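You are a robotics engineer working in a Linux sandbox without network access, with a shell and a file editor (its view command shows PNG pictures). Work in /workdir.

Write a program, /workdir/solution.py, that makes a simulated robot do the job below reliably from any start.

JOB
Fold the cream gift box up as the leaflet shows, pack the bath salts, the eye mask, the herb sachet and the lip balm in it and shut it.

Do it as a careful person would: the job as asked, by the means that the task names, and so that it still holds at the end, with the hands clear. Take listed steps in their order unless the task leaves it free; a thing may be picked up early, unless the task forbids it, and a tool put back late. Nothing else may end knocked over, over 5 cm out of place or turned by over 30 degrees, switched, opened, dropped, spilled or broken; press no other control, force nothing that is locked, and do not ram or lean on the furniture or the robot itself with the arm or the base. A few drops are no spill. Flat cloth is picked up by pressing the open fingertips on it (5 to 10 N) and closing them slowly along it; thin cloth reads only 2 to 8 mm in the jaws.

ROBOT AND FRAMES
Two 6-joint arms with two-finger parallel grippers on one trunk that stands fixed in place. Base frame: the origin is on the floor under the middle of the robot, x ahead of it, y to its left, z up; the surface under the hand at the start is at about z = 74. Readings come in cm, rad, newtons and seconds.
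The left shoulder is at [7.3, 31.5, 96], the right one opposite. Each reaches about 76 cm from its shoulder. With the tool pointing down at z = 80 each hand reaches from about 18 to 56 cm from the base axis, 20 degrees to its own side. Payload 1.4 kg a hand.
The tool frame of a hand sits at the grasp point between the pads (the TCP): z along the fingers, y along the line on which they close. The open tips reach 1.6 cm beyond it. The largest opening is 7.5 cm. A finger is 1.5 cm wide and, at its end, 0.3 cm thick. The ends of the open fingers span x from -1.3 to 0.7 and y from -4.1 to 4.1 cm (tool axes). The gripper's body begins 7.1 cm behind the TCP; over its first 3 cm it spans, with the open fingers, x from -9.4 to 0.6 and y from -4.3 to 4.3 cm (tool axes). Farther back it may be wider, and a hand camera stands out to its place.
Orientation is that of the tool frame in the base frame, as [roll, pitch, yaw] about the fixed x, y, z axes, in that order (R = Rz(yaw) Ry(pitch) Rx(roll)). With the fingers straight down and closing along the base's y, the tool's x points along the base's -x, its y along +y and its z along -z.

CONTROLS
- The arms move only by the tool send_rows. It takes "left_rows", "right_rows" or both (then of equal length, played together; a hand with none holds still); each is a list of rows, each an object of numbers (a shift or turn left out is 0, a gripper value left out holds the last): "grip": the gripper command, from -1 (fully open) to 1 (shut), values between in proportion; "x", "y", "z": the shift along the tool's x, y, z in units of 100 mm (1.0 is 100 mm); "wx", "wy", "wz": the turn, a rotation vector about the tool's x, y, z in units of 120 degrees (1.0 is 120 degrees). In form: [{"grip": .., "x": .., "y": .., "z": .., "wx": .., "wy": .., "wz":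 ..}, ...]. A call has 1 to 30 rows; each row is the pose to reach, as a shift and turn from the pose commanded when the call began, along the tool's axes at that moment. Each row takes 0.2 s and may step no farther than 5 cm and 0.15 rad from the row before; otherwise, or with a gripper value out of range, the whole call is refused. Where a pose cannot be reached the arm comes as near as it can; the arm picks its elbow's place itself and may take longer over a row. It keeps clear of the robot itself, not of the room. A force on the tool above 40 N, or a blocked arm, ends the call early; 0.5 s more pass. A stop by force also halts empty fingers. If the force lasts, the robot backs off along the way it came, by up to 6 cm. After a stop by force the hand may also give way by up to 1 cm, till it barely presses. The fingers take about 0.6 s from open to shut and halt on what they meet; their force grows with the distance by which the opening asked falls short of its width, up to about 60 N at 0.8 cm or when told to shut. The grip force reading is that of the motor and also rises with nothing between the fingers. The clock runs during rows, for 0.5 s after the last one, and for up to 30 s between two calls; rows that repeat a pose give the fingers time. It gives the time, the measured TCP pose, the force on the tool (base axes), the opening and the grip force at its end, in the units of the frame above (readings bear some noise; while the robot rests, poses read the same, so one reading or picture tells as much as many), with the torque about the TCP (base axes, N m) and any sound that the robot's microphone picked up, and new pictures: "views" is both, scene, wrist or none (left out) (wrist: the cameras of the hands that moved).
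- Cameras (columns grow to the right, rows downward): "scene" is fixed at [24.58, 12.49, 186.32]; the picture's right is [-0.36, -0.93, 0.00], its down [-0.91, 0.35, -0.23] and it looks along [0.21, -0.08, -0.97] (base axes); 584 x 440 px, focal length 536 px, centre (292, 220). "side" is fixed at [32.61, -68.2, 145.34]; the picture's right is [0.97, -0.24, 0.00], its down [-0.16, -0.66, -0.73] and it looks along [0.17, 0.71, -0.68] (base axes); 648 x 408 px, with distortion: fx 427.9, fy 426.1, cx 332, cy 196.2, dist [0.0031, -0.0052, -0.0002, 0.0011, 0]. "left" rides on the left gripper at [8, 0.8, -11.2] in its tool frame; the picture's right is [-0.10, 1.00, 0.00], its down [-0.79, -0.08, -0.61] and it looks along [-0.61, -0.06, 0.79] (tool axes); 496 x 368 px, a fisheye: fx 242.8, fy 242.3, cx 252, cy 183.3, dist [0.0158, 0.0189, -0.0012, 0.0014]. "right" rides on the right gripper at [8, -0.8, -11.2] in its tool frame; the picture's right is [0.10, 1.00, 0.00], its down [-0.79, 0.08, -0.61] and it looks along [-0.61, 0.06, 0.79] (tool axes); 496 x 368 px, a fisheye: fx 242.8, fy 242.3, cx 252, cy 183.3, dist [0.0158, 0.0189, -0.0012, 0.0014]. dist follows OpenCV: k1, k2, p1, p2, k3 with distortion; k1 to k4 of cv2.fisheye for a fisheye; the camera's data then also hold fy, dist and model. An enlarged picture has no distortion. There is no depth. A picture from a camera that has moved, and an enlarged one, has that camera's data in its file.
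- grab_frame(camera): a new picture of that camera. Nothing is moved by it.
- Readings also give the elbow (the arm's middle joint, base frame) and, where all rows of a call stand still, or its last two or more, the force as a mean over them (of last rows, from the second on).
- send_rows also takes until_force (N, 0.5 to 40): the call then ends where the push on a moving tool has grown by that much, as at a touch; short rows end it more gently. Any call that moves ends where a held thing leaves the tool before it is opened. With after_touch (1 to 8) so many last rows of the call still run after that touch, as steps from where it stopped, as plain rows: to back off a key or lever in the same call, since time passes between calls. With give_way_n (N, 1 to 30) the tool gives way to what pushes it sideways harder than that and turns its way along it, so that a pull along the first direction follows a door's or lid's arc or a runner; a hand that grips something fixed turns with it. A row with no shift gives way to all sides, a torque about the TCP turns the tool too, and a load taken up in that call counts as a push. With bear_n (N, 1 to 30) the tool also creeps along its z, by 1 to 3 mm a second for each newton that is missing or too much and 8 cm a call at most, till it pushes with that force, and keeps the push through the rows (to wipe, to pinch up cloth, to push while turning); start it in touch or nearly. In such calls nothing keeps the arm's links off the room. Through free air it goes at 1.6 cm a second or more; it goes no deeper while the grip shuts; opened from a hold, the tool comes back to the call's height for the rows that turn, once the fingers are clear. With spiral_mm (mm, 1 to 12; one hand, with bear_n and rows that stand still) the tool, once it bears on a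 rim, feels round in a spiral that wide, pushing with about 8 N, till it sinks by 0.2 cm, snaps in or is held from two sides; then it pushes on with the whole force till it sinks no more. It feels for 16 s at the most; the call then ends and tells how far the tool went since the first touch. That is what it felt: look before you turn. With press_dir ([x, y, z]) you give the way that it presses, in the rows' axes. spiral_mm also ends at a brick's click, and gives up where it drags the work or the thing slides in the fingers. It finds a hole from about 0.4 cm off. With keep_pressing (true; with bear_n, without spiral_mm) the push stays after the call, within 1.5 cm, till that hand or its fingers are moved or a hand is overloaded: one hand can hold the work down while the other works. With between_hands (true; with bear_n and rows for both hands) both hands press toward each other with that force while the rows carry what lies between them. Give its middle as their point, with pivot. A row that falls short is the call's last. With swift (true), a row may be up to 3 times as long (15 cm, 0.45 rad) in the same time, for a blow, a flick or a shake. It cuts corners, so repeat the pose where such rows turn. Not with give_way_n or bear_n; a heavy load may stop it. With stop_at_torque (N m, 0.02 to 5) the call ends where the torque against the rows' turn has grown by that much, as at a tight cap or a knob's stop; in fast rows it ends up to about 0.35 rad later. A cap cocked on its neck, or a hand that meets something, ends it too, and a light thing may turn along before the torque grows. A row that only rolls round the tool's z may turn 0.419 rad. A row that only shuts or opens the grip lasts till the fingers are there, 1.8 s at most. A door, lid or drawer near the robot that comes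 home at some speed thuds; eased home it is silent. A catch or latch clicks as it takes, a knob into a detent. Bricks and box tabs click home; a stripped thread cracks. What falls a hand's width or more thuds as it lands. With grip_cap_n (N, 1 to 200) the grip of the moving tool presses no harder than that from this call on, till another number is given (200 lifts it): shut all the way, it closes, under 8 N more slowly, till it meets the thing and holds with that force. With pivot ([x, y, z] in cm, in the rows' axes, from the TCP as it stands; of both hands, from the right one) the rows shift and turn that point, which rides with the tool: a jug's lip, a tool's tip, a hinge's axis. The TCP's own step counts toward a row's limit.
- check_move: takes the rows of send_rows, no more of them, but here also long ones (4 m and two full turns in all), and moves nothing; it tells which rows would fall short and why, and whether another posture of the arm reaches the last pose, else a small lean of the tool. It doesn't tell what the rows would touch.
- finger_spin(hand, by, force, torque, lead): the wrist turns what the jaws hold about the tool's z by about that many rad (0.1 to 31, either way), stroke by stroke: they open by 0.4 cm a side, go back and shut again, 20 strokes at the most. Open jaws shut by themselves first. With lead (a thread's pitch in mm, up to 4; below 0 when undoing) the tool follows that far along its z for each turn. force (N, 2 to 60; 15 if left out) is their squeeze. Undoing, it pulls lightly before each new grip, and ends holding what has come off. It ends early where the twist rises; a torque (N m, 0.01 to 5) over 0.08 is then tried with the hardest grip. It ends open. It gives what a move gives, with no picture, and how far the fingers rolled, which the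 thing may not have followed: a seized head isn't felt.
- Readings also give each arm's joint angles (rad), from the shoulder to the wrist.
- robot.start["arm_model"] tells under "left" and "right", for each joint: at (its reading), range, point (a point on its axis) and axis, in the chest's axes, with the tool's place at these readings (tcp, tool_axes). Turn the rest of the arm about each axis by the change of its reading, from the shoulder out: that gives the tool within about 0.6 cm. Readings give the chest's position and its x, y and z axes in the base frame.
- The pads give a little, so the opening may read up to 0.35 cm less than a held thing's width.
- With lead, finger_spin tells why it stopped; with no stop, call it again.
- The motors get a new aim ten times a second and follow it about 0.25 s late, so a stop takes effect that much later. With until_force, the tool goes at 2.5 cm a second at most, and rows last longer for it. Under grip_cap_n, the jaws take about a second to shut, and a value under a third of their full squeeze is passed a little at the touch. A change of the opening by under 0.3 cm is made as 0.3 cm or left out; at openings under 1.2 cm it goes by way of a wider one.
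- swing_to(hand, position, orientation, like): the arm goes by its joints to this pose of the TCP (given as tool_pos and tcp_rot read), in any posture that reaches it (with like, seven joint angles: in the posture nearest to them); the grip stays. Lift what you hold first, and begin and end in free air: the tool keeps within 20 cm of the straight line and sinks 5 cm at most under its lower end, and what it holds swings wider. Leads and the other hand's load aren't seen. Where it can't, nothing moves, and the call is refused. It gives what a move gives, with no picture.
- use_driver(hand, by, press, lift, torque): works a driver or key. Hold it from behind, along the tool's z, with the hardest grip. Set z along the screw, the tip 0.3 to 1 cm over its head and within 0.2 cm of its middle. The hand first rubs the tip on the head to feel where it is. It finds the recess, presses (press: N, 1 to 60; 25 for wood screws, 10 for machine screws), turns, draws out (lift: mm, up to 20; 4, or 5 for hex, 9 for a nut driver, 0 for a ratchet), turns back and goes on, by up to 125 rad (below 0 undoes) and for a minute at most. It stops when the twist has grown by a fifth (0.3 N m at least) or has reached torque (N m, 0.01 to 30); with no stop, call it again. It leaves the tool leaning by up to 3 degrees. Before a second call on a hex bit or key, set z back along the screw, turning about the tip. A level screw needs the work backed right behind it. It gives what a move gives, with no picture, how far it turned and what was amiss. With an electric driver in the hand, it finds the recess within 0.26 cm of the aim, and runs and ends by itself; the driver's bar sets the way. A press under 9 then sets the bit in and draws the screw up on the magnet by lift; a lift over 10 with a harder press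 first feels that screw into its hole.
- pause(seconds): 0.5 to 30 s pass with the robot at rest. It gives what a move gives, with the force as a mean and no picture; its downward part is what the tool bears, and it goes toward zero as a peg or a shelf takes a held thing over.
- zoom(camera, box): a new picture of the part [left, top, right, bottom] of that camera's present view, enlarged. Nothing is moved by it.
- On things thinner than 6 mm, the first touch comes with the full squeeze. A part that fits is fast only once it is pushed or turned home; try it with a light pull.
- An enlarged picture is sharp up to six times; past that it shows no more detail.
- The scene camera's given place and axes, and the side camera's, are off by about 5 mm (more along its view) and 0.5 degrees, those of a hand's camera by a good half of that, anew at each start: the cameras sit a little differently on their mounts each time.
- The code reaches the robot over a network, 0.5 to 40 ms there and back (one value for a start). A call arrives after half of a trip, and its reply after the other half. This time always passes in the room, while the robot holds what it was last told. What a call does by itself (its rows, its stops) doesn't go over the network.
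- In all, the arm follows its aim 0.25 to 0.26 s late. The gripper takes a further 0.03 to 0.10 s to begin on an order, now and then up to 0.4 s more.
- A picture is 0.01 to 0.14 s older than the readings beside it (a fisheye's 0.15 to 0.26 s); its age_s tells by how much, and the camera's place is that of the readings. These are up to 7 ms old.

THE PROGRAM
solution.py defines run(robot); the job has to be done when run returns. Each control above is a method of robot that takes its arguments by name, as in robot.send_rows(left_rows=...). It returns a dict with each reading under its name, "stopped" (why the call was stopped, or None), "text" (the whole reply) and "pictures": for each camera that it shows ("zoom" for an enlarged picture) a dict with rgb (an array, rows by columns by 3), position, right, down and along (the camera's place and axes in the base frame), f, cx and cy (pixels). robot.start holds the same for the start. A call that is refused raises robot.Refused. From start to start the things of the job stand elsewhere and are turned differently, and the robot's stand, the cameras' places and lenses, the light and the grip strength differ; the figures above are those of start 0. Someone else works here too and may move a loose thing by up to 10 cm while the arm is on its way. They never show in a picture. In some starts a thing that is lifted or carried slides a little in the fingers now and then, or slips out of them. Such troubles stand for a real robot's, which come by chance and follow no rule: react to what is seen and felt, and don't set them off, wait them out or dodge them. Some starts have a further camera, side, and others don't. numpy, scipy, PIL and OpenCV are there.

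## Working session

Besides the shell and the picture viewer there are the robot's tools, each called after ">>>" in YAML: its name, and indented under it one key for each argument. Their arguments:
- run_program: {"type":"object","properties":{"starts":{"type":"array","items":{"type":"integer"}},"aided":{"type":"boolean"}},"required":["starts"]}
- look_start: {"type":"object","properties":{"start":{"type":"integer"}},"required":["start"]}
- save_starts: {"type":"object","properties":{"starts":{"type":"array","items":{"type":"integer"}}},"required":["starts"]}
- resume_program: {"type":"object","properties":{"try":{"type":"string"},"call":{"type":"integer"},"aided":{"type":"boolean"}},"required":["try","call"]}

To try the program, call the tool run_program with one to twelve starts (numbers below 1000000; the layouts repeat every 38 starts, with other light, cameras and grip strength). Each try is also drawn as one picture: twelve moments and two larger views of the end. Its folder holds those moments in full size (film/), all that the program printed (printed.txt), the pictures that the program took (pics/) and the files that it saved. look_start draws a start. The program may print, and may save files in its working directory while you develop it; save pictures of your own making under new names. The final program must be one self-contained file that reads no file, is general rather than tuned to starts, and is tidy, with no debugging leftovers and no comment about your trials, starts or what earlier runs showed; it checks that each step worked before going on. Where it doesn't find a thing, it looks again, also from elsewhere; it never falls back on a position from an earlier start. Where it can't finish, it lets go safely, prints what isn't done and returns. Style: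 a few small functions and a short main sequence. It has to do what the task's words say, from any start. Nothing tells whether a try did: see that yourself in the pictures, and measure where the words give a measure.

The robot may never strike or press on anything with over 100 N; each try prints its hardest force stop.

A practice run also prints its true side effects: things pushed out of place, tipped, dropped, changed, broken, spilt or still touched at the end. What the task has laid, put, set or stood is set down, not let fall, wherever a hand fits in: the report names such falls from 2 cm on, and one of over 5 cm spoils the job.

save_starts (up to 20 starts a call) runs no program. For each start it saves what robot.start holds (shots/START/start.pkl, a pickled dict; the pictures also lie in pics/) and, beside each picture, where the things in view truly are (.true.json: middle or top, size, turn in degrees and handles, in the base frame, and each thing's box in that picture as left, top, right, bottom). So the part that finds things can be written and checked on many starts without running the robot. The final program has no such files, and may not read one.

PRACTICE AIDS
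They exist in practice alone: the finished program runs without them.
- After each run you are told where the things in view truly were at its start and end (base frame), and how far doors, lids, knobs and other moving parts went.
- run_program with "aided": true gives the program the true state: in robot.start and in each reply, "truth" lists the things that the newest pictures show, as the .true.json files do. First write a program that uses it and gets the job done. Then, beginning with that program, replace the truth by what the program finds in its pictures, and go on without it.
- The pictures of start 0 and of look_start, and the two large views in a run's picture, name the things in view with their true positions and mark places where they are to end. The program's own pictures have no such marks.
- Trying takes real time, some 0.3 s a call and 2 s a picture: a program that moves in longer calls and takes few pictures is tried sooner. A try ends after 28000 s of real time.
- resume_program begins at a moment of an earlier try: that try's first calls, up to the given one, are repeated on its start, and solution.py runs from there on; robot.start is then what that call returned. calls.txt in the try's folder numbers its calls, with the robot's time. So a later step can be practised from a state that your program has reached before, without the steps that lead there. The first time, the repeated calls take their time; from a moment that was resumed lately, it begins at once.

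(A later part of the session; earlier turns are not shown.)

```bash
cd /workdir && cat runs/060_start37/notes.txt
```

```text
  plan 1.0 at [ 36.   -13.3  204.02] left (0, 1, 12) pin [-0.   2.5] [0.25 0.28 0.93] [ 0.7 -0.7 -0. ] 5.3s
  aim 0.54 [0.03 0.04 0.02]
   339 40>40 1>1 66>66 | s 82 79 e 87 84 w 4.22 [  0.01 -14.79   5.34] lack [-0.02 -0.1  -0.06] F [-0.4  0.8  0.1]
   341 48>47 2>1 68>71 | s 82 79 e 87 84 w 4.22 [  0.01 -13.16   5.63] lack [-0.01  0.17  0.09] F [ 0.  -0.7  0.3]
   342 56>57 2>1 69>72 | s 82 79 e 87 84 w 4.18 [  0.01 -12.1    6.08] lack [-0.01  0.05 -0.05] F [-0.  -0.5  0.7]
   343 64>65 2>2 70>72 | s 82 79 e 87 84 w 4.18 [  0.   -11.23   6.29] lack [-0.    0.15 -0.1 ] F [-0.  -0.6  0.9]
   344 72>73 3>2 72>74 | s 82 79 e 87 85 w 4.18 [ -0.02 -10.16   6.35] lack [ 0.02  0.06 -0.14] F [-0.  -0.6  1.2]
   345 80>80 3>3 73>77 | s 82 78 e 88 87 w 4.18 [-0.1  -9.12  6.27] lack [ 0.1  -0.01 -0.18] F [-0.  -0.6  1.4]
   346 88>84 3>4 74>81 | s 82 78 e 88 88 w 4.18 [-0.15 -7.92  6.21] lack [ 0.15 -0.29 -0.39] F [-0.  -0.6  1.7]
   347 88>80 4>5 82>92 | s 82 78 e 88 88 w 3.59 [-0.13 -7.69  5.89] lack [ 0.13 -0.11 -0.3 ] F [-0.  -0.2  2.4]
   348 88>87 6>5 89>93 | s 82 80 e 89 96 w 3.59 [-0.17 -6.97  5.66] lack [ 0.17 -0.66 -0.36] F [ 0.1 -0.6  4.2]
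   349 89>91 7>5 96>93 | s 82 81 e 96 102 w 3.59 [-0.14 -6.55  5.44] lack [ 0.14 -0.92 -0.44] F [ 0.2 -1.1  5.9]
   350 89>92 8>3 103>96 | s 82 82 e 101 103 w 2.92 [-0.17 -6.18  5.45] lack [ 0.17 -1.17 -0.74] F [ 0.3 -1.6  7.7]
   351 89>92 14>4 107>96 | s 82 82 e 101 103 w 2.89 [-0.13 -6.21  5.46] lack [ 0.13 -1.04 -1.12] F [ 0.5 -2.5  9.9]
   352 89>92 14>4 107>97 | s 82 82 e 101 102 w 2.89 [-0.12 -6.22  5.46] lack [ 0.12 -1.02 -1.12] F [ 0.7 -3.3 11.5]
   353 89>92 19>5 112>97 | s 82 83 e 101 102 w 2.85 [-0.11 -6.21  5.44] lack [ 0.11 -0.97 -1.48] F [ 0.8 -3.9 13.3]
   354 89>92 19>5 112>97 | s 82 83 e 101 102 w 2.85 [-0.09 -6.21  5.44] lack [ 0.09 -0.97 -1.48] F [ 0.9 -4.3 14.2]
   355 89>91 25>4 116>101 | s 83 84 e 100 101 w 2.77 [-0.08 -6.23  5.39] lack [ 0.08 -0.94 -1.81] F [ 1.  -4.6 15.6]
   356 89>91 25>4 116>102 | s 83 84 e 99 101 w 2.77 [-0.09 -6.25  5.34] lack [ 0.09 -0.92 -1.76] F [ 1.  -4.8 16.1]
   357 89>91 34>5 117>103 | s 84 84 e 99 100 w 2.74 [-0.08 -6.3   5.3 ] lack [ 0.08 -0.94 -2.13] F [ 1.1 -4.9 16.5]
   358 89>91 34>5 117>104 | s 84 85 e 98 100 w 2.7 [-0.08 -6.31  5.26] lack [ 0.08 -0.92 -2.09] F [ 1.1 -4.9 16.9]
   359 90>90 42>22 118>126 | s 86 86 e 90 90 w 2.26 [-0.12 -6.62  3.33] lack [ 0.12 -0.73 -0.56] F [ 1.1 -5.  17.1]
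   360 90>90 51>29 119>125 | s 86 86 e 90 90 w 2.04 [-0.09 -6.73  2.99] lack [ 0.09 -0.78 -0.58] F [ 1.  -4.4 16.1]
   361 90>90 60>40 120>124 | s 87 87 e 90 90 w 1.78 [-0.1  -6.86  2.15] lack [ 0.1  -0.87 -0.03] F [ 0.9 -3.9 15.3]
   362 90>91 60>53 120>123 | s 87 87 e 90 90 w 1.11 [-0.08 -7.22  1.46] lack [ 0.08 -0.52  0.66] F [0. 0. 0.]
   363 90>90 60>59 120>121 | s 88 88 e 90 90 w 0.89 [-0.02 -7.37  0.82] lack [-0.06  0.16  0.64] F [ 0.6 -0.7 10.3]
   364 90>90 60>60 120>120 | s 88 88 e 90 90 w 0.89 [-0.02 -7.26  0.89] lack [ 0.   -0.12 -0.07] F [ 1.  -0.2 18.6]
   365 90>90 60>60 120>120 | s 88 88 e 90 90 w 0.89 [ 0.07 -7.41  0.81] lack [-0.09  0.15  0.07] F [ 0.7 -0.3 23.8]
   367 90>89 60>49 120>109 | s 88 88 e 90 90 w 3.0 [-0.26 -6.91  0.85] lack [ 0.24 -0.34  0.03] F [0. 0. 0.]
  plan -0.1 at [ 36.   -13.3  204.02] left (0, 1, 12) pin stay 0.1s
  aim 0.58 [-0.01 -0.08 -0.12]
   375 52>52 32>32 72>72 | s 82 80 e 87 84 w 4.25 [ -0.01 -12.42   5.07] lack [0.01 0.15 0.07] F [-0.5  1.1 -0.1]
   377 59>61 32>34 74>73 | s 82 80 e 87 91 w 4.25 [  0.05 -10.67   5.32] lack [-0.05  0.14 -0.16] F [-0.  -0.7  0.2]
   378 67>70 32>34 76>73 | s 82 80 e 87 102 w 4.25 [-0.   -9.78  5.41] lack [ 0.   -0.04 -0.32] F [-0.  -0.7  0.5]
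   379 74>74 33>34 77>72 | s 82 82 e 87 107 w 4.25 [-0.12 -8.84  5.42] lack [ 0.12 -0.29 -0.49] F [-0.  -0.7  0.7]
   380 81>77 33>34 79>72 | s 82 83 e 90 110 w 4.25 [-0.11 -8.14  5.29] lack [ 0.11 -0.32 -0.61] F [-0.  -0.7  1. ]
   381 88>80 34>34 80>72 | s 82 85 e 91 114 w 4.25 [-0.13 -7.37  5.17] lack [ 0.13 -0.49 -0.81] F [-0.  -0.7  1.2]
   382 88>89 31>34 92>73 | s 84 91 e 98 126 w 3.66 [-0.22 -6.27  4.79] lack [ 0.22 -1.3  -0.67] F [-0.  -0.1  5.8]
   383 89>90 28>27 104>80 | s 83 92 e 92 127 w 3.44 [-0.12 -6.12  4.81] lack [ 0.12 -1.23 -0.96] F [ 0.2 -1.2  8.4]
   384 89>90 28>27 104>80 | s 83 92 e 92 126 w 3.44 [-0.11 -6.11  4.83] lack [ 0.11 -1.24 -0.97] F [ 0.5 -2.3 10.5]
   385 89>90 25>26 116>81 | s 83 92 e 92 126 w 3.4 [-0.09 -6.09  4.89] lack [ 0.09 -1.08 -1.31] F [ 0.7 -3.1 12.8]
   386 89>91 25>26 116>81 | s 83 92 e 92 126 w 3.4 [-0.08 -6.07  4.91] lack [ 0.08 -1.1  -1.33] F [ 0.8 -3.6 14. ]
   387 89>91 34>26 117>81 | s 83 92 e 96 126 w 3.37 [-0.08 -6.06  4.98] lack [ 0.08 -1.18 -1.81] F [ 0.9 -4.1 14.9]
   388 89>91 34>26 117>81 | s 83 92 e 97 126 w 3.37 [-0.11 -6.05  4.99] lack [ 0.11 -1.18 -1.82] F [ 1.  -4.3 15.7]
   389 90>91 42>26 118>81 | s 83 92 e 97 125 w 3.37 [-0.08 -6.06  5.03] lack [ 0.08 -1.29 -2.26] F [ 1.1 -4.5 16.2]
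   390 90>91 42>26 118>81 | s 83 92 e 97 125 w 3.37 [-0.11 -6.06  5.03] lack [ 0.11 -1.29 -2.26] F [ 1.1 -4.6 16.7]
   391 90>91 51>26 119>82 | s 83 92 e 96 124 w 3.33 [-0.1  -6.08  5.07] lack [ 0.1  -1.44 -2.65] F [ 1.1 -4.6 17. ]
   392 90>91 51>26 119>82 | s 83 92 e 96 123 w 3.29 [-0.1  -6.07  5.08] lack [ 0.1  -1.44 -2.66] F [ 1.1 -4.6 17.3]
   393 90>91 60>25 120>83 | s 83 92 e 96 123 w 3.29 [-0.11 -6.09  5.12] lack [ 0.11 -1.64 -3.  ] F [ 1.2 -4.5 17.5]
   394 90>91 60>25 120>84 | s 83 92 e 96 122 w 3.29 [-0.08 -6.08  5.12] lack [ 0.08 -1.65 -3.01] F [ 1.2 -4.4 17.7]
   395 90>91 60>24 120>87 | s 83 92 e 95 118 w 3.26 [-0.1  -6.12  5.04] lack [ 0.1  -1.61 -2.92] F [0. 0. 0.]
   396 90>91 60>24 120>87 | s 83 92 e 95 117 w 3.26 [-0.1  -6.14  4.93] lack [-0.    0.01  0.1 ] F [ 0.4  1.1 11.4]
   397 90>91 60>24 120>88 | s 83 92 e 93 116 w 3.22 [-0.02 -6.12  4.96] lack [-0.07 -0.02 -0.03] F [ 0.1  0.1 19.1]
   398 90>91 60>25 120>88 | s 83 92 e 94 115 w 3.22 [ 0.   -6.26  4.81] lack [-0.03  0.15  0.16] F [ 1.6  0.7 24.9]
   400 90>91 60>25 120>88 | s 83 92 e 93 114 w 3.18 [-0.21 -6.28  4.78] lack [0.19 0.16 0.19] F [0. 0. 0.]
TROUBLE the front doesn't stay up
== trouble call 403 t=691 real 136 box [36.0, -13.3, 74.1] -156.0 0 s+=82 fE+=87 f=52 bE+=83 top=30 inner=72 s-=80 fE-=84 wing+=1 bE-=81
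```

```bash
cd /workdir && wc -l src/*.py && cat src/fold.py
```

```text
  147 src/arm.py
   67 src/body.py
   27 src/cam.py
  108 src/dev.py
   13 src/e40.py
   18 src/e41.py
   20 src/e42.py
   17 src/e43.py
    1 src/edges.py
  217 src/est.py
  365 src/fold.py
  154 src/kin.py
    9 src/m1.py
   52 src/model.py
  119 src/place.py
  257 src/plan.py
 1591 total


# ---------------------------------------------------------------- folding by pushing

Flap = namedtuple("Flap", "shares out end spots force first")
FLAPS = {   # how a bend is shared among its creases, the way out, its free end, places along that, the grip on it (N), the first lift
    "side+": Flap({"side+": 1.0}, np.array([1, 0, 0]), 13.5, (-3, 0, 3), 11.0, 22),
    "side-": Flap({"side-": 1.0}, np.array([-1, 0, 0]), 13.5, (-3, 0, 3), 11.0, 22),
    "front": Flap({"front": 0.62, "top": 0.2, "inner": 0.18}, np.array([0, -1, 0]), 18.08, (0,), 5.0, 36),
    "back": Flap({"back": 0.53, "lid": 0.39, "flap": 0.08}, np.array([0, 1, 0]), 31.62, (-3, 0, 3), 4.0, 36),
}
FOR_WALLS, FOR_WINGS, FOR_LID = (37, -12, 175), (39, -12, 130), (38, -10, 170)     # where the box is best placed
OVERHANG_FROM = 27  # with the table's edge so far off, the near side can stick out over it
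TAPER = 14.0        # degrees between a finger's back and the tool's axis
OVERBEND = 140      # a little past the most that a crease bends; only so it stays near a right angle
ATTEMPTS = 7
CREEP = 4.0         # seconds for which a bend is held


def stages(*stops, by):
    """Evenly spaced rows of numbers through the stops; the first column changes by at most `by`."""
    rows = [np.array(stops[0], float)]
    for a, b in zip(stops, stops[1:]):
        rows += list(np.linspace(a, b, int(abs(b[0] - a[0]) / by) + 2)[1:])
    return rows


def crease_moment(angle, rest):
    """N cm that a crease takes at an angle, coming from the one at which it rests."""
    return 0.55 * np.clip(angle - rest, 0, 0.36 * angle + 6.4)


def flap_step(flap, option, now, angles, roll, depth, squeeze=0.0):
    """Shut fingers, rolled inward, with their back on a flap's free end and their tips `depth` past it."""
    spot, camera, pitch = option
    along, last = cross(flap.out, UP), list(flap.shares)[-1]
    panel = folded(angles)[last]
    axes = panel[:3, :3] @ np.column_stack([along, flap.out, UP])
    R = turn(along, roll) @ turn(flap.out, pitch) @ frame(-UP, camera * along)
    down = turn(along, roll + TAPER) @ -UP
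    past = down if down @ axes[:, 2] < 0 else -axes[:, 1]
    tip = carry(panel, flap.end * flap.out + spot * along) + depth * past + 0.2 * turn(along, roll) @ flap.out
    return Step(rigid(R, tip), 0.0, angles, axes, crease_moment(angles[last], now[last]) / 4.0, squeeze)


def bend(flap, angles):
    return sum(angles[name] for name in flap.shares)


def bent(flap, now, total):
    """A flap's angles when it is bent on from the present ones to that total."""
    return {name: now[name] + share * (total - bend(flap, now)) for name, share in flap.shares.items()}


def end_height(flap, angles):
    return carry(folded(angles)[list(flap.shares)[-1]], flap.end * flap.out)[2]


def prise_steps(flap, option, now):
    """A flap that lies flat rises by friction on its edge, so long as the finger's back overhangs it."""
    rows = stages((bend(flap, now), bend(flap, now)), (flap.first, flap.first - 5), by=flap.first / 6.9)
    return [flap_step(flap, option, now, bent(flap, now, a), roll, 0, flap.force) for a, roll in rows]


def side_steps(flap, option, now, depth):
    start = bend(flap, now)
    rows = stages((start, -10, depth, 8.0), (max(45, start + 5), -10, depth, 6.0), by=7)[:-1]
    rows += stages(rows.pop(), (75, 0, max(depth, 0.9), 2.0), (90, 0, 1.3, 0.0), (OVERBEND, 0, 1.3, 0.0), by=15)
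    steps = [flap_step(flap, option, now, bent(flap, now, a), *more) for a, *more in rows]
    return steps + [steps[-1]._replace(load=steps[-1].load + 2)]


def front_steps(flap, option, now, depth):
    rows = stages((now["front"], 1, -12, depth, 4.0), (max(48, now["front"] + 5), 6, -12, depth, 2.0), (84, 8, -15, 1.3, 0.0), by=10)
    return [flap_step(flap, option, now, dict(front=front, top=top, inner=top), *more) for front, top, *more in rows]


def roll_steps(flap, option, now, depth):
    """One of the open fingers carries the inner wall over the ears and tucks it in; the other comes to back the front wall."""
    hook, steps = now["top"] + now["inner"], []
    stops = [(bend(flap, now), now["front"], now["top"], 2.4, -15, -14.5), (98 + hook, 88, now["top"] + 2, 2.4, -15, -9.8)]
    stops += [stop for stop in ((200, 89, 8, 2.4, -15, -8.7), (230, 89, 25, 2.0, -10, -8.2), (270, 90, 60, 1.3, 0, -8.1)) if stop[0] > 105 + hook]
    for a, front, top, depth, roll, behind in stages(*stops, by=11):
        step = flap_step(flap, option, now, dict(front=front, top=top, inner=a - front - top), roll, depth)
        closing = turn(cross(flap.out, UP), roll) @ flap.out
        width = np.clip((behind - step.pose[1, 3]) / closing[1], 0.6, 4.2) if a > 99 + hook else 4.2
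        step = step._replace(pose=shifted(step.pose, closing * width / 2), width=width)
        if a > 99 + hook:
            steps.append(step._replace(axes=-np.eye(3), load=np.interp(a, (160, 200, 230), (1, 5, 7)), squeeze=0.1))
        else:
            steps.append(step._replace(axes=turn([-1, 0, 0], front) @ np.diag([-1, -1, 1]), load=(front - now["front"]) / 30, squeeze=0.7))
    return steps


def behind_lid(option, back, lid, roll, up, load=0.0):
    """Shut fingers with their tips on the lid's outer face, `up` cm from the back wall."""
    spot, camera, pitch = option
    angles, along = {"back": back, "lid": lid}, np.array([1.0, 0, 0])
    panel = folded(angles)["lid"]
    R = turn(along, roll) @ turn([0, 1, 0], pitch) @ frame(-UP, camera * along)
    return Step(rigid(R, carry(panel, [spot, 12.81 + up, -0.25])), 0.0, angles, panel[:3, :3], load)


def lid_steps(flap, option, now, depth):
    """The lid is lifted by its far end; then the fingers slide down behind it and push the back wall upright."""
    start = bend(flap, now)
    stops = [(start, 0 if depth < 1 else -15, 3.0)] + [stop for stop in ((45, -20, 1.5), (100, -25, 0.0)) if stop[0] > start + 5]
    steps = [flap_step(flap, option, now, bent(flap, now, a), roll, depth, squeeze)._replace(load=1.5)
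             for a, roll, squeeze in stages(*stops, by=12)]
    return steps + [behind_lid(option, *row) for row in stages((57, 38, -28, 14, 2), (72, 35, -38, 6, 3), (92, 30, -42, 2.5, 6), by=6)]


def flap_options(flap):
    return [((pitch / 25) ** 2 + abs(spot) / 40, (spot, camera, pitch))
            for spot, camera, pitch in product(flap.spots, (1, -1), (0, -12, 12, -24, 24, -33, 33))]


def engage(work, arm, step):
    """Brings the fingertips to a flap's end, by way of the table if they belong on it. Returns how far off they read."""
    out = work.turned(unit(cross(UP, step.axes[:, 0])))
    travel(work, arm, shifted(work.belief.box @ step.pose, 1.2 * out + 1.2 * UP), step.width)
    work.aim(arm)
    start, down = work.belief.box @ step.pose, np.zeros(3)
    if step.pose[2, 3] > 0.3 or work.on_table(step.pose[:3, 3]) < 0:
        arm.move(shifted(start, 1.0 * out), pace=0.5)
        arm.settle(0.2)
    else:
        down = -4 * UP
        arm.move(shifted(start, 0.9 * out - 0.2 * UP), pace=0.3, push=down / 2)
        start[2, 3] = arm.pose[2, 3]
    if step.squeeze > 5:
        arm.move(start, pace=0.25, push=-5 * out + down)
        arm.follow([arm.wanted] * 4, push=-step.squeeze * out + down)
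    work.note(arm, step, arm.pose[:3, 3] - (work.belief.box @ step.pose)[:3, 3])
    return np.clip(arm.pose[:3, 3] - (work.belief.box @ step.pose)[:3, 3], -0.7, 0.7) * (step.squeeze > 5)


def prise(work, arm, steps):
    if sweep(work, arm, steps[1:], engage(work, arm, steps[0])):
        work.robot.pause(seconds=CREEP)
    arm.shift(2.0 * work.turned(unit(cross(UP, steps[0].axes[:, 0]))), pace=0.5)


def push_over(work, arm, steps, back):
    """Pushes a flap along the steps, holds it there, and goes back with it till it has sprung back."""
    offset = engage(work, arm, steps[0])
    if sweep(work, arm, steps[1:], offset):
        work.robot.pause(seconds=CREEP)
        arm.move(*[shifted(work.belief.box @ step.pose, offset) for step in back], pace=1.2)
    arm.shift(1.5 * UP)


def raise_side(work, arm, steps):
    back = [step for step in steps[::-1] if sum(step.angles.values()) > 60]
    push_over(work, arm, steps, back + [back[-1]._replace(pose=shifted(back[-1].pose, -back[-1].axes[:, 2]))])


def raise_front(work, arm, steps):
    push_over(work, arm, steps, [steps[-1]._replace(pose=shifted(steps[-1].pose, [0, -5, 0]))])


def raise_back(work, arm, steps):
    push_over(work, arm, steps, [steps[-1]._replace(pose=shifted(steps[-1].pose, [0, 10, 2]))])


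def roll_over(work, arm, steps):
    offset = engage(work, arm, steps[0])
    arm.follow([arm.wanted], grip_cap_n=13)
    sweep(work, arm, steps[1:], offset)
    arm.grip(0, hold=3)
    work.note(arm, steps[-1], np.zeros(3))
    for force in (12, 18, 24):
        arm.press(-force * UP)
        work.note(arm, steps[-1], arm.force)
    arm.follow([arm.wanted] * 4)
    arm.grip(3.0, grip_cap_n=200, hold=1)
    work.note(arm, steps[-1], np.zeros(3))
    arm.shift(9 * UP, width=(3.0, 6.8))


def fold_flap(work, name, make_steps, perform, done, may_prise=True):
    """Folds a flap up from the table, with the other hand pressing the floor down."""
    flap, failed = FLAPS[name], []
    spots = [(cross([*spot, 0], flap.out)[2] ** 2 / 8 + (spot @ flap.out[:2] - 2) ** 2 / 60, spot) for spot in FLOOR]

    def gap(option):
        """The room under the flap's end; a fingertip can't stand on the table close to its edge."""
        height, behind = end_height(flap, work.belief.angles), work.on_table(flap.end * flap.out + option[0] * cross(flap.out, UP))
        return 1.3 if behind < -2.0 else min(height, 1.3) if behind > 2.0 or height > 0.8 else -1.0

    @lru_cache(None)
    def keys(option, room):
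        now = work.belief.angles
        steps = make_steps(flap, option, now if room > 0.3 else bent(flap, now, 10), max(room, 0.8))
        start = steps[0] if room > 0.3 else prise_steps(flap, option, now)[0]
        lifted = [] if room > 0.3 else prise_steps(flap, option, now)[-1:]
        return steps[::-4] + [start, start._replace(pose=shifted(start.pose, 1.2 * (flap.out + UP)))] + lifted

    def plan():
        options = [(cost + failed.count(option), option) for cost, option in flap_options(flap) if gap(option) > (-1 if may_prise else 0.3)]
        return share_out(work, options, lambda option: keys(option, gap(option)), flap.shares, spots)

    for attempt in range(ATTEMPTS):
        before = bend(flap, work.belief.angles)
        if done(work.belief.angles):
            return
        keys.cache_clear()
        arm, option, pin = with_room(work, FOR_WALLS, plan)
        pin_down(work, work.other(arm), pin)
        brace(work, 0.5 * flap.force * flap.out)
        if gap(option) > 0.3:
            perform(work, arm, make_steps(flap, option, work.belief.angles, gap(option)))
        else:
            prise(work, arm, prise_steps(flap, option, work.belief.angles))
        work.look(arm)
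        if bend(flap, work.belief.angles) < before + 3:
            failed.append(option)
    raise Trouble(f"the {name} doesn't stay up")


# ---------------------------------------------------------------- folding by gripping and turning

def grip_step(name, angles, middle, approach, camera, width=0.0):
    """Jaws on a panel's two faces: they come along `approach` and are centred on a point of the blank."""
    R = frame(approach, camera * cross(UP, approach))
    return Step(folded(angles)[name] @ rigid(R, np.array([*middle, CARD / 2]) + R @ [0.9, 0, 1.3]), width, angles)


def wall_hold(name, angle, spot, slant, camera):
    s = PANELS[name][2][0]
    return grip_step(name, {name: angle}, (s * 11.8, spot), turn(UP, slant) @ [-s, 0, 0], camera)


def drawn_back(step):
    return step._replace(pose=step.pose @ rigid(np.eye(3), -3.8 * UP), width=max(step.width, 2.5))


def twist_steps(name, now, middle, approach, camera, early, *stops):
    """Open jaws come over the panel, turned `early` degrees ahead of it, shut, take it through the stops and leave it."""
    start = {key: now[key] for key in stops[-1]}
    over = grip_step(name, start, middle, approach, camera, 3.0 + early / 10)
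    ahead = grip_step(name, {**start, name: start[name] + early}, middle, approach, camera)
    pad = rigid(np.eye(3), [-0.9, 0, -1.3])
    over = over._replace(pose=rigid(ahead.pose[:3, :3], (over.pose @ pad)[:3, 3]) @ inverse(pad))
    rows = stages(*[[stop[name], *(stop[key] for key in start)] for stop in (ahead.angles, *stops)], by=7)
    steps = [grip_step(name, dict(zip(start, row[1:])), middle, approach, camera) for row in rows]
    return [drawn_back(over), over, *steps, drawn_back(steps[-1])]


def rest_after(angle):
    return 0.64 * (angle - 12)


def twist(work, arm, name, steps, down=0.0):
    """Plays such steps, and waits where the panel is bent most."""
    travel(work, arm, work.belief.box @ steps[0].pose, steps[0].width)
    work.aim(arm)
    poses, most = [work.belief.box @ step.pose for step in steps], int(np.argmax([step.angles[name] for step in steps]))
    arm.move(poses[0])
    arm.settle(0.2)
    arm.move(poses[1], pace=1.2)
    arm.move(poses[2], pace=0.5, width=(steps[1].width, 0), hold=3)
    work.note(arm, steps[2], np.zeros(3))
    arm.move(*poses[3:most + 1], pace=2.0, push=-down * UP)
    work.note(arm, steps[most], np.zeros(3))
    work.robot.pause(seconds=CREEP)
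    work.note(arm, steps[most], np.zeros(3))
    if steps[0].base == "floor":
        arm.move(*poses[most + 1:-1], pace=2.0)
    else:
        arm.move(*poses[most + 1:-2], pace=2.0)
        let_go(work)
        arm.move(poses[-2], pace=1.0)
    arm.grip(steps[-1].width, hold=1)
    arm.move(poses[-1], pace=1.5)


def fold_by_twist(work, name, options, make_steps, touching, spots, liked, done):
    @lru_cache(None)
    def keys(option):
        steps = make_steps(work.belief.angles, *option)
        most = int(np.argmax([step.angles[name] for step in steps]))
        return [steps[k] for k in (most, 0, 1, (most + 2) // 2, -1)]

    for attempt in range(4):
        if done(work.belief.angles):
            return
        keys.cache_clear()
        arm, option, pin = with_room(work, liked, lambda: share_out(work, options, keys, touching, spots))
        pin_down(work, work.other(arm), pin) if spots else stand_back(work, work.other(arm))
        twist(work, arm, name, make_steps(work.belief.angles, *option), 0.0 if spots else 5.0)
        work.look(arm)
    raise Trouble(f"the {name} doesn't stay in")


def fold_ear(work, name):
    side, (s, e) = PANELS[name][0], np.sign(PANELS[name][3][0])

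    def make_steps(now, camera, early, slant, end):
        return twist_steps(name, now, (s * 12.0, e * 11.1), turn(UP, slant) @ [-s, 0, 0], camera, early,
                           {side: 87, name: now[name] + early + 10}, {side: 87, name: end}, {side: 84, name: rest_after(end) + 4})

    options = [((early / 35) ** 2 + (slant / 20) ** 2 + (155 - end) / 10, (camera, early, slant, end)) for camera, early, slant, end
               in product((1, -1), (0, 15, 30, 42), (0, -10, 10, -20, 20), (155, 145, 115))
               if rest_after(end) > work.belief.angles[name] + 5]
    spots = [(0.0, spot) for spot in [*product((-4, 0, 4), (-4, 4)), (0, 0), *product((-4, 0, 4), (-15.5, 17, 23))]]
    fold_by_twist(work, name, options, make_steps, (name, side), spots, FOR_WALLS, lambda now: now[name] > 79)


def crease_front(work):
    """Turns the inner wall over while the front wall leans out; a mere push would bend the front wall too far."""
    def make_steps(now, camera, spot, slant, front, end):
        return twist_steps("inner", now, (spot, -16.7), turn(UP, slant) @ [0, 1, 0], camera, 10,
                           {"front": front, "top": 10, "inner": end}, {"front": 42, "top": 2, "inner": rest_after(end)})

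    options = [((slant / 30) ** 2 + abs(spot) / 20 + (125 - end) / 12 + (35 - front) / 30, (camera, spot, slant, front, end))
               for camera, spot, slant, front, end in product((1, -1), (0, -2, 2), (0, -15, 15, -30, 30), (35, 22, 12), (125, 112, 100))]
    fold_by_twist(work, "inner", options, make_steps, ("inner", "top"), None, FOR_WALLS, lambda now: now["top"] + now["inner"] > 54)


def fold_wing(work, name):
    s = np.sign(PANELS[name][2][0])

    def make_steps(now, early, slant, lid, end):
        held = {"back": now["back"] + lid / 2, "lid": now["lid"] + lid / 2}
        return twist_steps(name, now, (s * 11.6, 24.6), turn(UP, -s * slant) @ [0, -1, 0], -s, early,
                           {**held, name: end}, {"back": now["back"], "lid": now["lid"], name: rest_after(end) + 4})

    options = [((early / 35) ** 2 + (slant / 30) ** 2 + (lid / 40) ** 2 + (OVERBEND + 5 - end) / 5, (early, slant, lid, end))
               for early, slant, lid, end in product((0, 15, 30, 42), (0, 12, 24), (0, -15, 15), (OVERBEND + 5, OVERBEND - 3))]
    fold_by_twist(work, name, options, make_steps, (name, "lid", "flap"), [(0.0, spot) for spot in FLOOR], FOR_WINGS, lambda now: now[name] > 76)


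def fold_tuck(work):
    def make_steps(now, camera, early, spot, slant, end):
        return twist_steps("flap", now, (spot, 30.4), turn(UP, slant) @ [0, -1, 0], camera, early,
                           {"back": 12, "lid": 6, "flap": end}, {"back": 30, "lid": 14, "flap": rest_after(end) + 4})

    options = [((early / 35) ** 2 + (slant / 30) ** 2 + abs(spot) / 20 + (OVERBEND - end) / 15, (camera, early, spot, slant, end))
               for camera, early, spot, slant, end in product((1, -1), (0, 25), (0, -3, 3), (0, -15, 15, -30, 30), (OVERBEND, 125, 110))]
    fold_by_twist(work, "flap", options, make_steps, ("flap", "lid"), [(0.0, spot) for spot in FLOOR], FOR_LID, lambda now: now["flap"] > 58)


def tip_floor(work, name, walls):
    """Starts a wall's crease: one hand presses that wall down, the other lifts the floor by a side that is up."""
    at, out = (np.array([*v, 0.0]) for v in PANELS[name][1:3])

    def make_steps(now, wall, spot, slant, camera, end):
        hold = wall_hold(wall, now[wall], spot, slant, camera)
        steps = [hold._replace(pose=inverse(folded({name: a})[name]) @ hold.pose, angles={name: a}, base=name)
                 for a, in stages((0,), (end,), (rest_after(end),), by=5)]
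        return [drawn_back(steps[0]._replace(width=3.5)), steps[0]._replace(width=3.5), *steps, steps[0], drawn_back(steps[0])]

    options = [(abs(spot + 3 * out[1]) / 10 + (slant / 30) ** 2 + (42 - end) / 10, (wall, spot, slant, camera, end))
               for wall, spot, slant, camera, end in product(walls, (0, -3, 3), (0, -15, 15, -30, 30), (1, -1), (42, 33))]
    spots = [(abs(along) / 10, (at + 2 * out + along * cross(UP, out))[:2]) for along in (-5, -2.5, 0, 2.5, 5)]
    fold_by_twist(work, name, options, make_steps, (name, *walls), spots, FOR_WALLS, lambda now: now[name] > 10)


def fold_sides(work):
    far, near = ("side-", "side+") if work.turned([1, 0, 0])[0] < 0 else ("side+", "side-")
    fold_flap(work, far, side_steps, raise_side, lambda now: now[far] > 72)
    if work.edge < OVERHANG_FROM:
        tip_floor(work, near, [far])
    fold_flap(work, near, side_steps, raise_side, lambda now: now[near] > 72, may_prise=False)
```

```bash
cd /workdir && cat src/plan.py
```

```text
# ---------------------------------------------------------------- choosing postures and ways

Step = namedtuple("Step", "pose width angles axes load squeeze base", defaults=(np.eye(3), 0.0, 0.0, "floor"))
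Step.__doc__ = """A hand's pose in the box frame, its opening, the creases' angles by then, the pushed panel's axes (along
its crease, out from it, into it), the force that it should take, one to keep up towards the crease, and the panel
that lies on the table."""

PIN_FORCE = 24.0
ELBOW_RESERVE = np.array([0, 0, 0.18, 0, 0, 0])
FLOOR = list(product((-5.5, -3, 0, 3, 5.5), (-5, -2.5, 0, 2.5, 5)))
LEGS = {(6, 0): 0.0, (2, 0): 0.1, (0, 0): 0.2, (12, 0): 0.2, (0, 8): 0.2}    # a way's ends: cm up, cm back along the tool, and the cost
DETOURS = np.array([[0, -1, 0.3, 0.5, 0, 0], [0, 1, -1.6, 0.6, 0, 0], [0, 0, 0, 0, 0, 3]])    # joints' turns: up, outward, round


class Work:
    """The robot and what it knows of its workplace."""

    def __init__(self, robot):
        self.robot, self.belief = robot, Belief()
        self.arms = [Arm(robot, hand, self.belief) for hand in SIDE]
        self.things, self.edge, self.holder, self.caution = np.zeros((0, 4)), 0.0, None, 0.0

    def other(self, arm):
        return self.arms[arm is self.arms[0]]

    def panels(self, angles, base="floor"):
        maps = folded({**self.belief.angles, **angles})
        return self.belief.box @ inverse(maps[base]) @ np.array(list(maps.values()))

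    def turned(self, vector):
        return self.belief.box[:3, :3] @ vector

    def view(self, arm):
        """A picture from a hand's camera; the joints' offsets differ a little from posture to posture."""
        self.belief.doubt(arm.hand, 0.004)
        return View(self.belief, self.robot.grab_frame(camera=arm.hand)["pictures"][arm.hand], arm, self.blockers())

    def blockers(self):
        return np.vstack([arm_balls(arm.hand, arm.q + self.belief[arm.hand], arm.width) for arm in self.arms])

    def aim(self, arm):
        """Corrects where a hand is taken to be, by a picture from where it stands."""
        return fit_box(self.view(arm))

    def on_table(self, point):
        """How far behind the table's edge a point of the box frame lies."""
        return carry(self.belief.box, point)[0] - self.edge


def bulk(arm):
    """The room that an arm takes up; the robot also keeps the other one clear of where it is aimed."""
    return np.vstack([arm_balls(arm.hand, q, arm.width) for q in (arm.wanted + arm.belief[arm.hand], joints_for(arm.hand, arm.aim))])


def awkward(work, hand, q, width, panels, touching=(), others=(), push=None, budget=np.inf):
    """What speaks against a posture (infinite if it can't be taken or is over budget), and the room that it takes up."""
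    read = q - work.belief[hand]
    aim = read if push is None else read + push @ jacobian(hand, q)[:3] * (1 + FLEX) / STIFFNESS
    margin = np.min([read - JOINT_LOW - ELBOW_RESERVE, JOINT_HIGH - read, aim - JOINT_LOW, JOINT_HIGH - aim + 0.03]
                    / np.array([1, 1, 1.7, 1, 1, 0.8]))
    cost = penalty(margin, 0.04, 0.25)
    if margin < 0.01 or cost > budget:
        return np.inf, None
    balls = arm_balls(hand, q, width)
    room = np.vstack([balls, arm_balls(hand, aim, width)])
    gap = min([gaps_to_ledge(room, 1, TRUNK_FRONT, TRUNK_TOP).min() - 0.5] + [gap_between(room, other) for other in others])
    cost += penalty(gap - work.caution, 1.0, 3.5) + penalty(gap_between(balls, work.things), 0.7, 2.5)
    if cost > budget:
        return np.inf, None
    gaps, table = gaps_to_panels(balls, panels), gaps_to_ledge(balls, -1, work.edge, TABLE)
    gaps[np.resize([name in touching for name in PANELS], len(gaps)), :2 * len(FINGER)] += 1.4
    table[:2 * len(FINGER)] += 1.0
    return cost + penalty(min(gaps.min(), table.min()), 0.3, 1.3), room


def stroke_cost(work, arm, steps, touching, others=()):
    """The same for a whole stroke, judged by some of its steps."""
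    total, room, postures = 0.0, [], []
    for step in steps:
        postures.append(joints_for(arm.hand, work.belief.box @ step.pose))
        if np.any((postures[-1] < JOINT_LOW) | (postures[-1] > JOINT_HIGH)):
            return np.inf, None
    for step, q in zip(steps, postures):
        push = work.turned(step.axes @ [0, -step.squeeze, step.load]) if step.load else None
        cost, balls = awkward(work, arm.hand, q, step.width, work.panels(step.angles, step.base), touching, others, push)
        if cost > UNFIT:
            return np.inf, None
        total, room = max(total, cost) + 0.2 * min(total, cost), room + [balls]
    return total, room


def choose_pin(work, arm, spots, steps, others):
    """Where and how a hand best presses the card down, out of the way of a stroke. spots: (cost, (x, y))"""
    panels, side = np.vstack([work.panels(step.angles, step.base) for step in steps]), SIDE[arm.hand]
    options = [(cost + (tilt / 50) ** 2 + abs(camera) / 900, (spot, side * way, tilt, side * way + camera))
               for cost, spot in spots if work.on_table([*spot, 0]) > 2
               for way, tilt, camera in product(range(60, 181, 24), (12, 22, 31, 40), (0, -45, 45, -90, 90, 180))]
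    if arm is work.holder:
        here = carry(inverse(work.belief.box), arm.goal[:3, 3])[:2]
        options += [(cost - 1.0, "stay") for cost, spot in spots if np.linalg.norm(here - spot) < 1.5]

    def pose(option):
        return arm.goal if option == "stay" else rigid(lean(*option[1:]), carry(work.belief.box, [*option[0], CARD]))

    best, cost = cheapest(options, lambda option, budget: awkward(work, arm.hand, joints_for(arm.hand, pose(option)), 0, panels,
                                                                  (), others, -PIN_FORCE * UP, min(budget, UNFIT))[0])
    return None if best in (None, "stay") else inverse(work.belief.box) @ pose(best), cost


def share_out(work, options, keys, touching, spots):
    """The cost, the arm that works, its option and the other one's pin. keys(option) gives telling steps of the work."""
    best = (np.inf, None, None, None)
    for arm in work.arms:
        left = list(options)
        for _ in range(3):
            option, cost = cheapest(left, lambda option, _: stroke_cost(work, arm, keys(option), touching)[0])
            if cost >= best[0]:
                break
            if not spots:
                best = (cost, arm, option, None)
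                break
            steps, left = keys(option), [pair for pair in left if pair[1] != option]
            pin, more = choose_pin(work, work.other(arm), spots, steps, stroke_cost(work, arm, steps, touching)[1])
            best = min(best, (cost + more, arm, option, pin), key=lambda plan: plan[0])
            if more < 1.5:
                break
    return best


def way(arm, pose, leave, arrive, *detour):
    """Joint readings that lead to a pose: straight out, across with a detour, straight in."""
    def off(end, up, back):
        return shifted(end, up * UP - back * end[:3, 2])

    first, bulge = arm.line(off(arm.goal, *leave), pace=2.0), detour @ DETOURS
    last = [arm.joints(off(pose, *row)) for row in np.linspace(arrive, (0, 0), sum(arrive) // 2 + 1)]
    turns = np.abs(last[0] - first[-1]) + 2 * np.abs(bulge)
    part = np.linspace(0, 1, int((turns / [0.075, 0.075, 0.1, 0.1, 0.12, 0.13]).max()) + 2)[1:-1, None]
    return first + list(first[-1] + part * (last[0] - first[-1]) + np.sin(np.pi * part) * bulge) + last


def travel(work, arm, pose, width=None, may_ask=True):
    """Takes a hand through free air to a pose; the other arm may be asked to make way."""
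    panels, others = work.panels({}), [bulk(work.other(arm))]
    widths = (arm.width, arm.width if width is None else width)
    ends = np.array([arm.goal[:3, 3], pose[:3, 3]])

    def cost_at(q, opening):
        at_end = np.linalg.norm(ends - arm.true_pose(q)[:3, 3], axis=1).min() < 2.5
        return awkward(work, arm.hand, q + work.belief[arm.hand], opening, panels, PANELS if at_end else (), others)[0]

    def cost(option, budget):
        path, highest = way(arm, pose, *option), 0.0
        for k in sorted(range(len(path)), key=lambda k: k % 4):
            highest = max(highest, cost_at(path[k], np.interp(k, (0, len(path)), widths)) - anyway)
            if highest >= min(budget, UNFIT):
                return np.inf
        return highest

    anyway = min(max(map(cost_at, (arm.wanted, arm.joints(pose)), widths)), 1000)
    options = product(LEGS, LEGS, (0, 0.15, 0.3, 0.5), (0, 0.25, -0.25), (0, 0.3, -0.3))
    best, _ = cheapest([(LEGS[option[0]] + LEGS[option[1]] + 1.5 * np.abs(option[2:]).sum(), option) for option in options], cost)
    if best:
        arm.follow(way(arm, pose, *best), width=widths if abs(widths[1] - widths[0]) > 0.3 else None)
    elif may_ask and not work.holder:
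        park(work, work.other(arm), False)
        travel(work, arm, pose, width, False)
    else:
        raise Trouble(f"the {arm.hand} arm finds no clear way")


def park(work, arm, may_ask=True):
    pose = rigid(lean(0, 0, SIDE[arm.hand] * 140), [25, SIDE[arm.hand] * 43, 94])
    if apart(arm.goal, pose)[0] > 3:
        travel(work, arm, pose, None, may_ask)


def let_go(work):
    """Takes the hand that presses the card down off it."""
    arm, work.holder = work.holder, None
    if arm:
        arm.follow([arm.wanted] * 4)
        arm.shift(1.5 * UP)


def stand_back(work, arm):
    let_go(work)
    park(work, arm)


def pin_down(work, arm, pin):
    """Presses the card down with shut fingers; with no pin given, the hand stays on the present one."""
    if pin is None:
        return
    let_go(work)
    park(work, work.other(arm))
    pose = work.belief.box @ pin
    travel(work, arm, shifted(pose, 1.2 * UP), 0)
    arm.move(pose, pace=0.5)
    arm.press(-0.7 * PIN_FORCE * UP)
    arm.follow([arm.wanted] * 3, push=arm.push * np.clip(PIN_FORCE / max(arm.force[2], 1), 1.0, 1.6))
    work.holder = arm


def brace(work, force):
    """The pressing hand also pushes that way (box frame), against what is to come."""
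    arm = work.holder
    arm.follow([arm.wanted] * 2, push=work.turned(force) + arm.push[2] * UP)


def sweep(work, arm, steps, offset=0.0, most=15.0):
    """Pushes a panel through the steps, adding force for as long as the fingertips lag. Tells whether they stayed on it."""
    extra, width = np.zeros(3), arm.width
    for step in steps:
        axes = work.turned(step.axes)
        for _ in range(2):
            force = extra + axes @ [0, -step.squeeze, step.load]
            arm.move(shifted(work.belief.box @ step.pose, offset), push=force / max(1.0, np.linalg.norm(force) / most),
                     pace=np.interp(step.squeeze, (3, 6, 10), (0.6, 0.3, 0.15)),
                     width=None if abs(step.width - width) < 0.3 else (width, step.width))
            width, (_, out, into) = step.width, arm.lack @ axes
            work.note(arm, step, force @ axes)
            if step.squeeze > 3.5 and out > 1.3:
                return False
            lag = axes @ [0, 0 if step.squeeze else out, max(into, 0)]
            more = 0.6 * arm.force_for(lag)
            extra = 0.75 * extra + more / max(1.0, np.linalg.norm(more) / 3)
            if np.linalg.norm(lag) < 0.9:
                break
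    return True


def withdraw(work):
    """Both hands let go, draw back and go to their parking places."""
    work.holder = None
    for arm in work.arms:
        with suppress(Trouble):
            arm.follow([arm.q] * 3, width=2.5 if 0.1 < arm.width < 2.2 else None)
            if arm.goal[2, 3] < TABLE + 12:
                arm.move(arm.goal @ rigid(np.eye(3), -3 * UP), pace=1.0)
    for arm in work.arms + work.arms[:1]:
        with suppress(Trouble):
            park(work, arm, False)


def persist(work, job):
    """Does a job; after a mishap the hands withdraw, and it is taken up again with a fresh look and more room."""
    for work.caution in (0.0, 0.5, 1.0):
        try:
            return job(work)
        except Trouble as trouble:
            print("Taking it up again:", trouble)
            withdraw(work)
            work.look()
    job(work)
```

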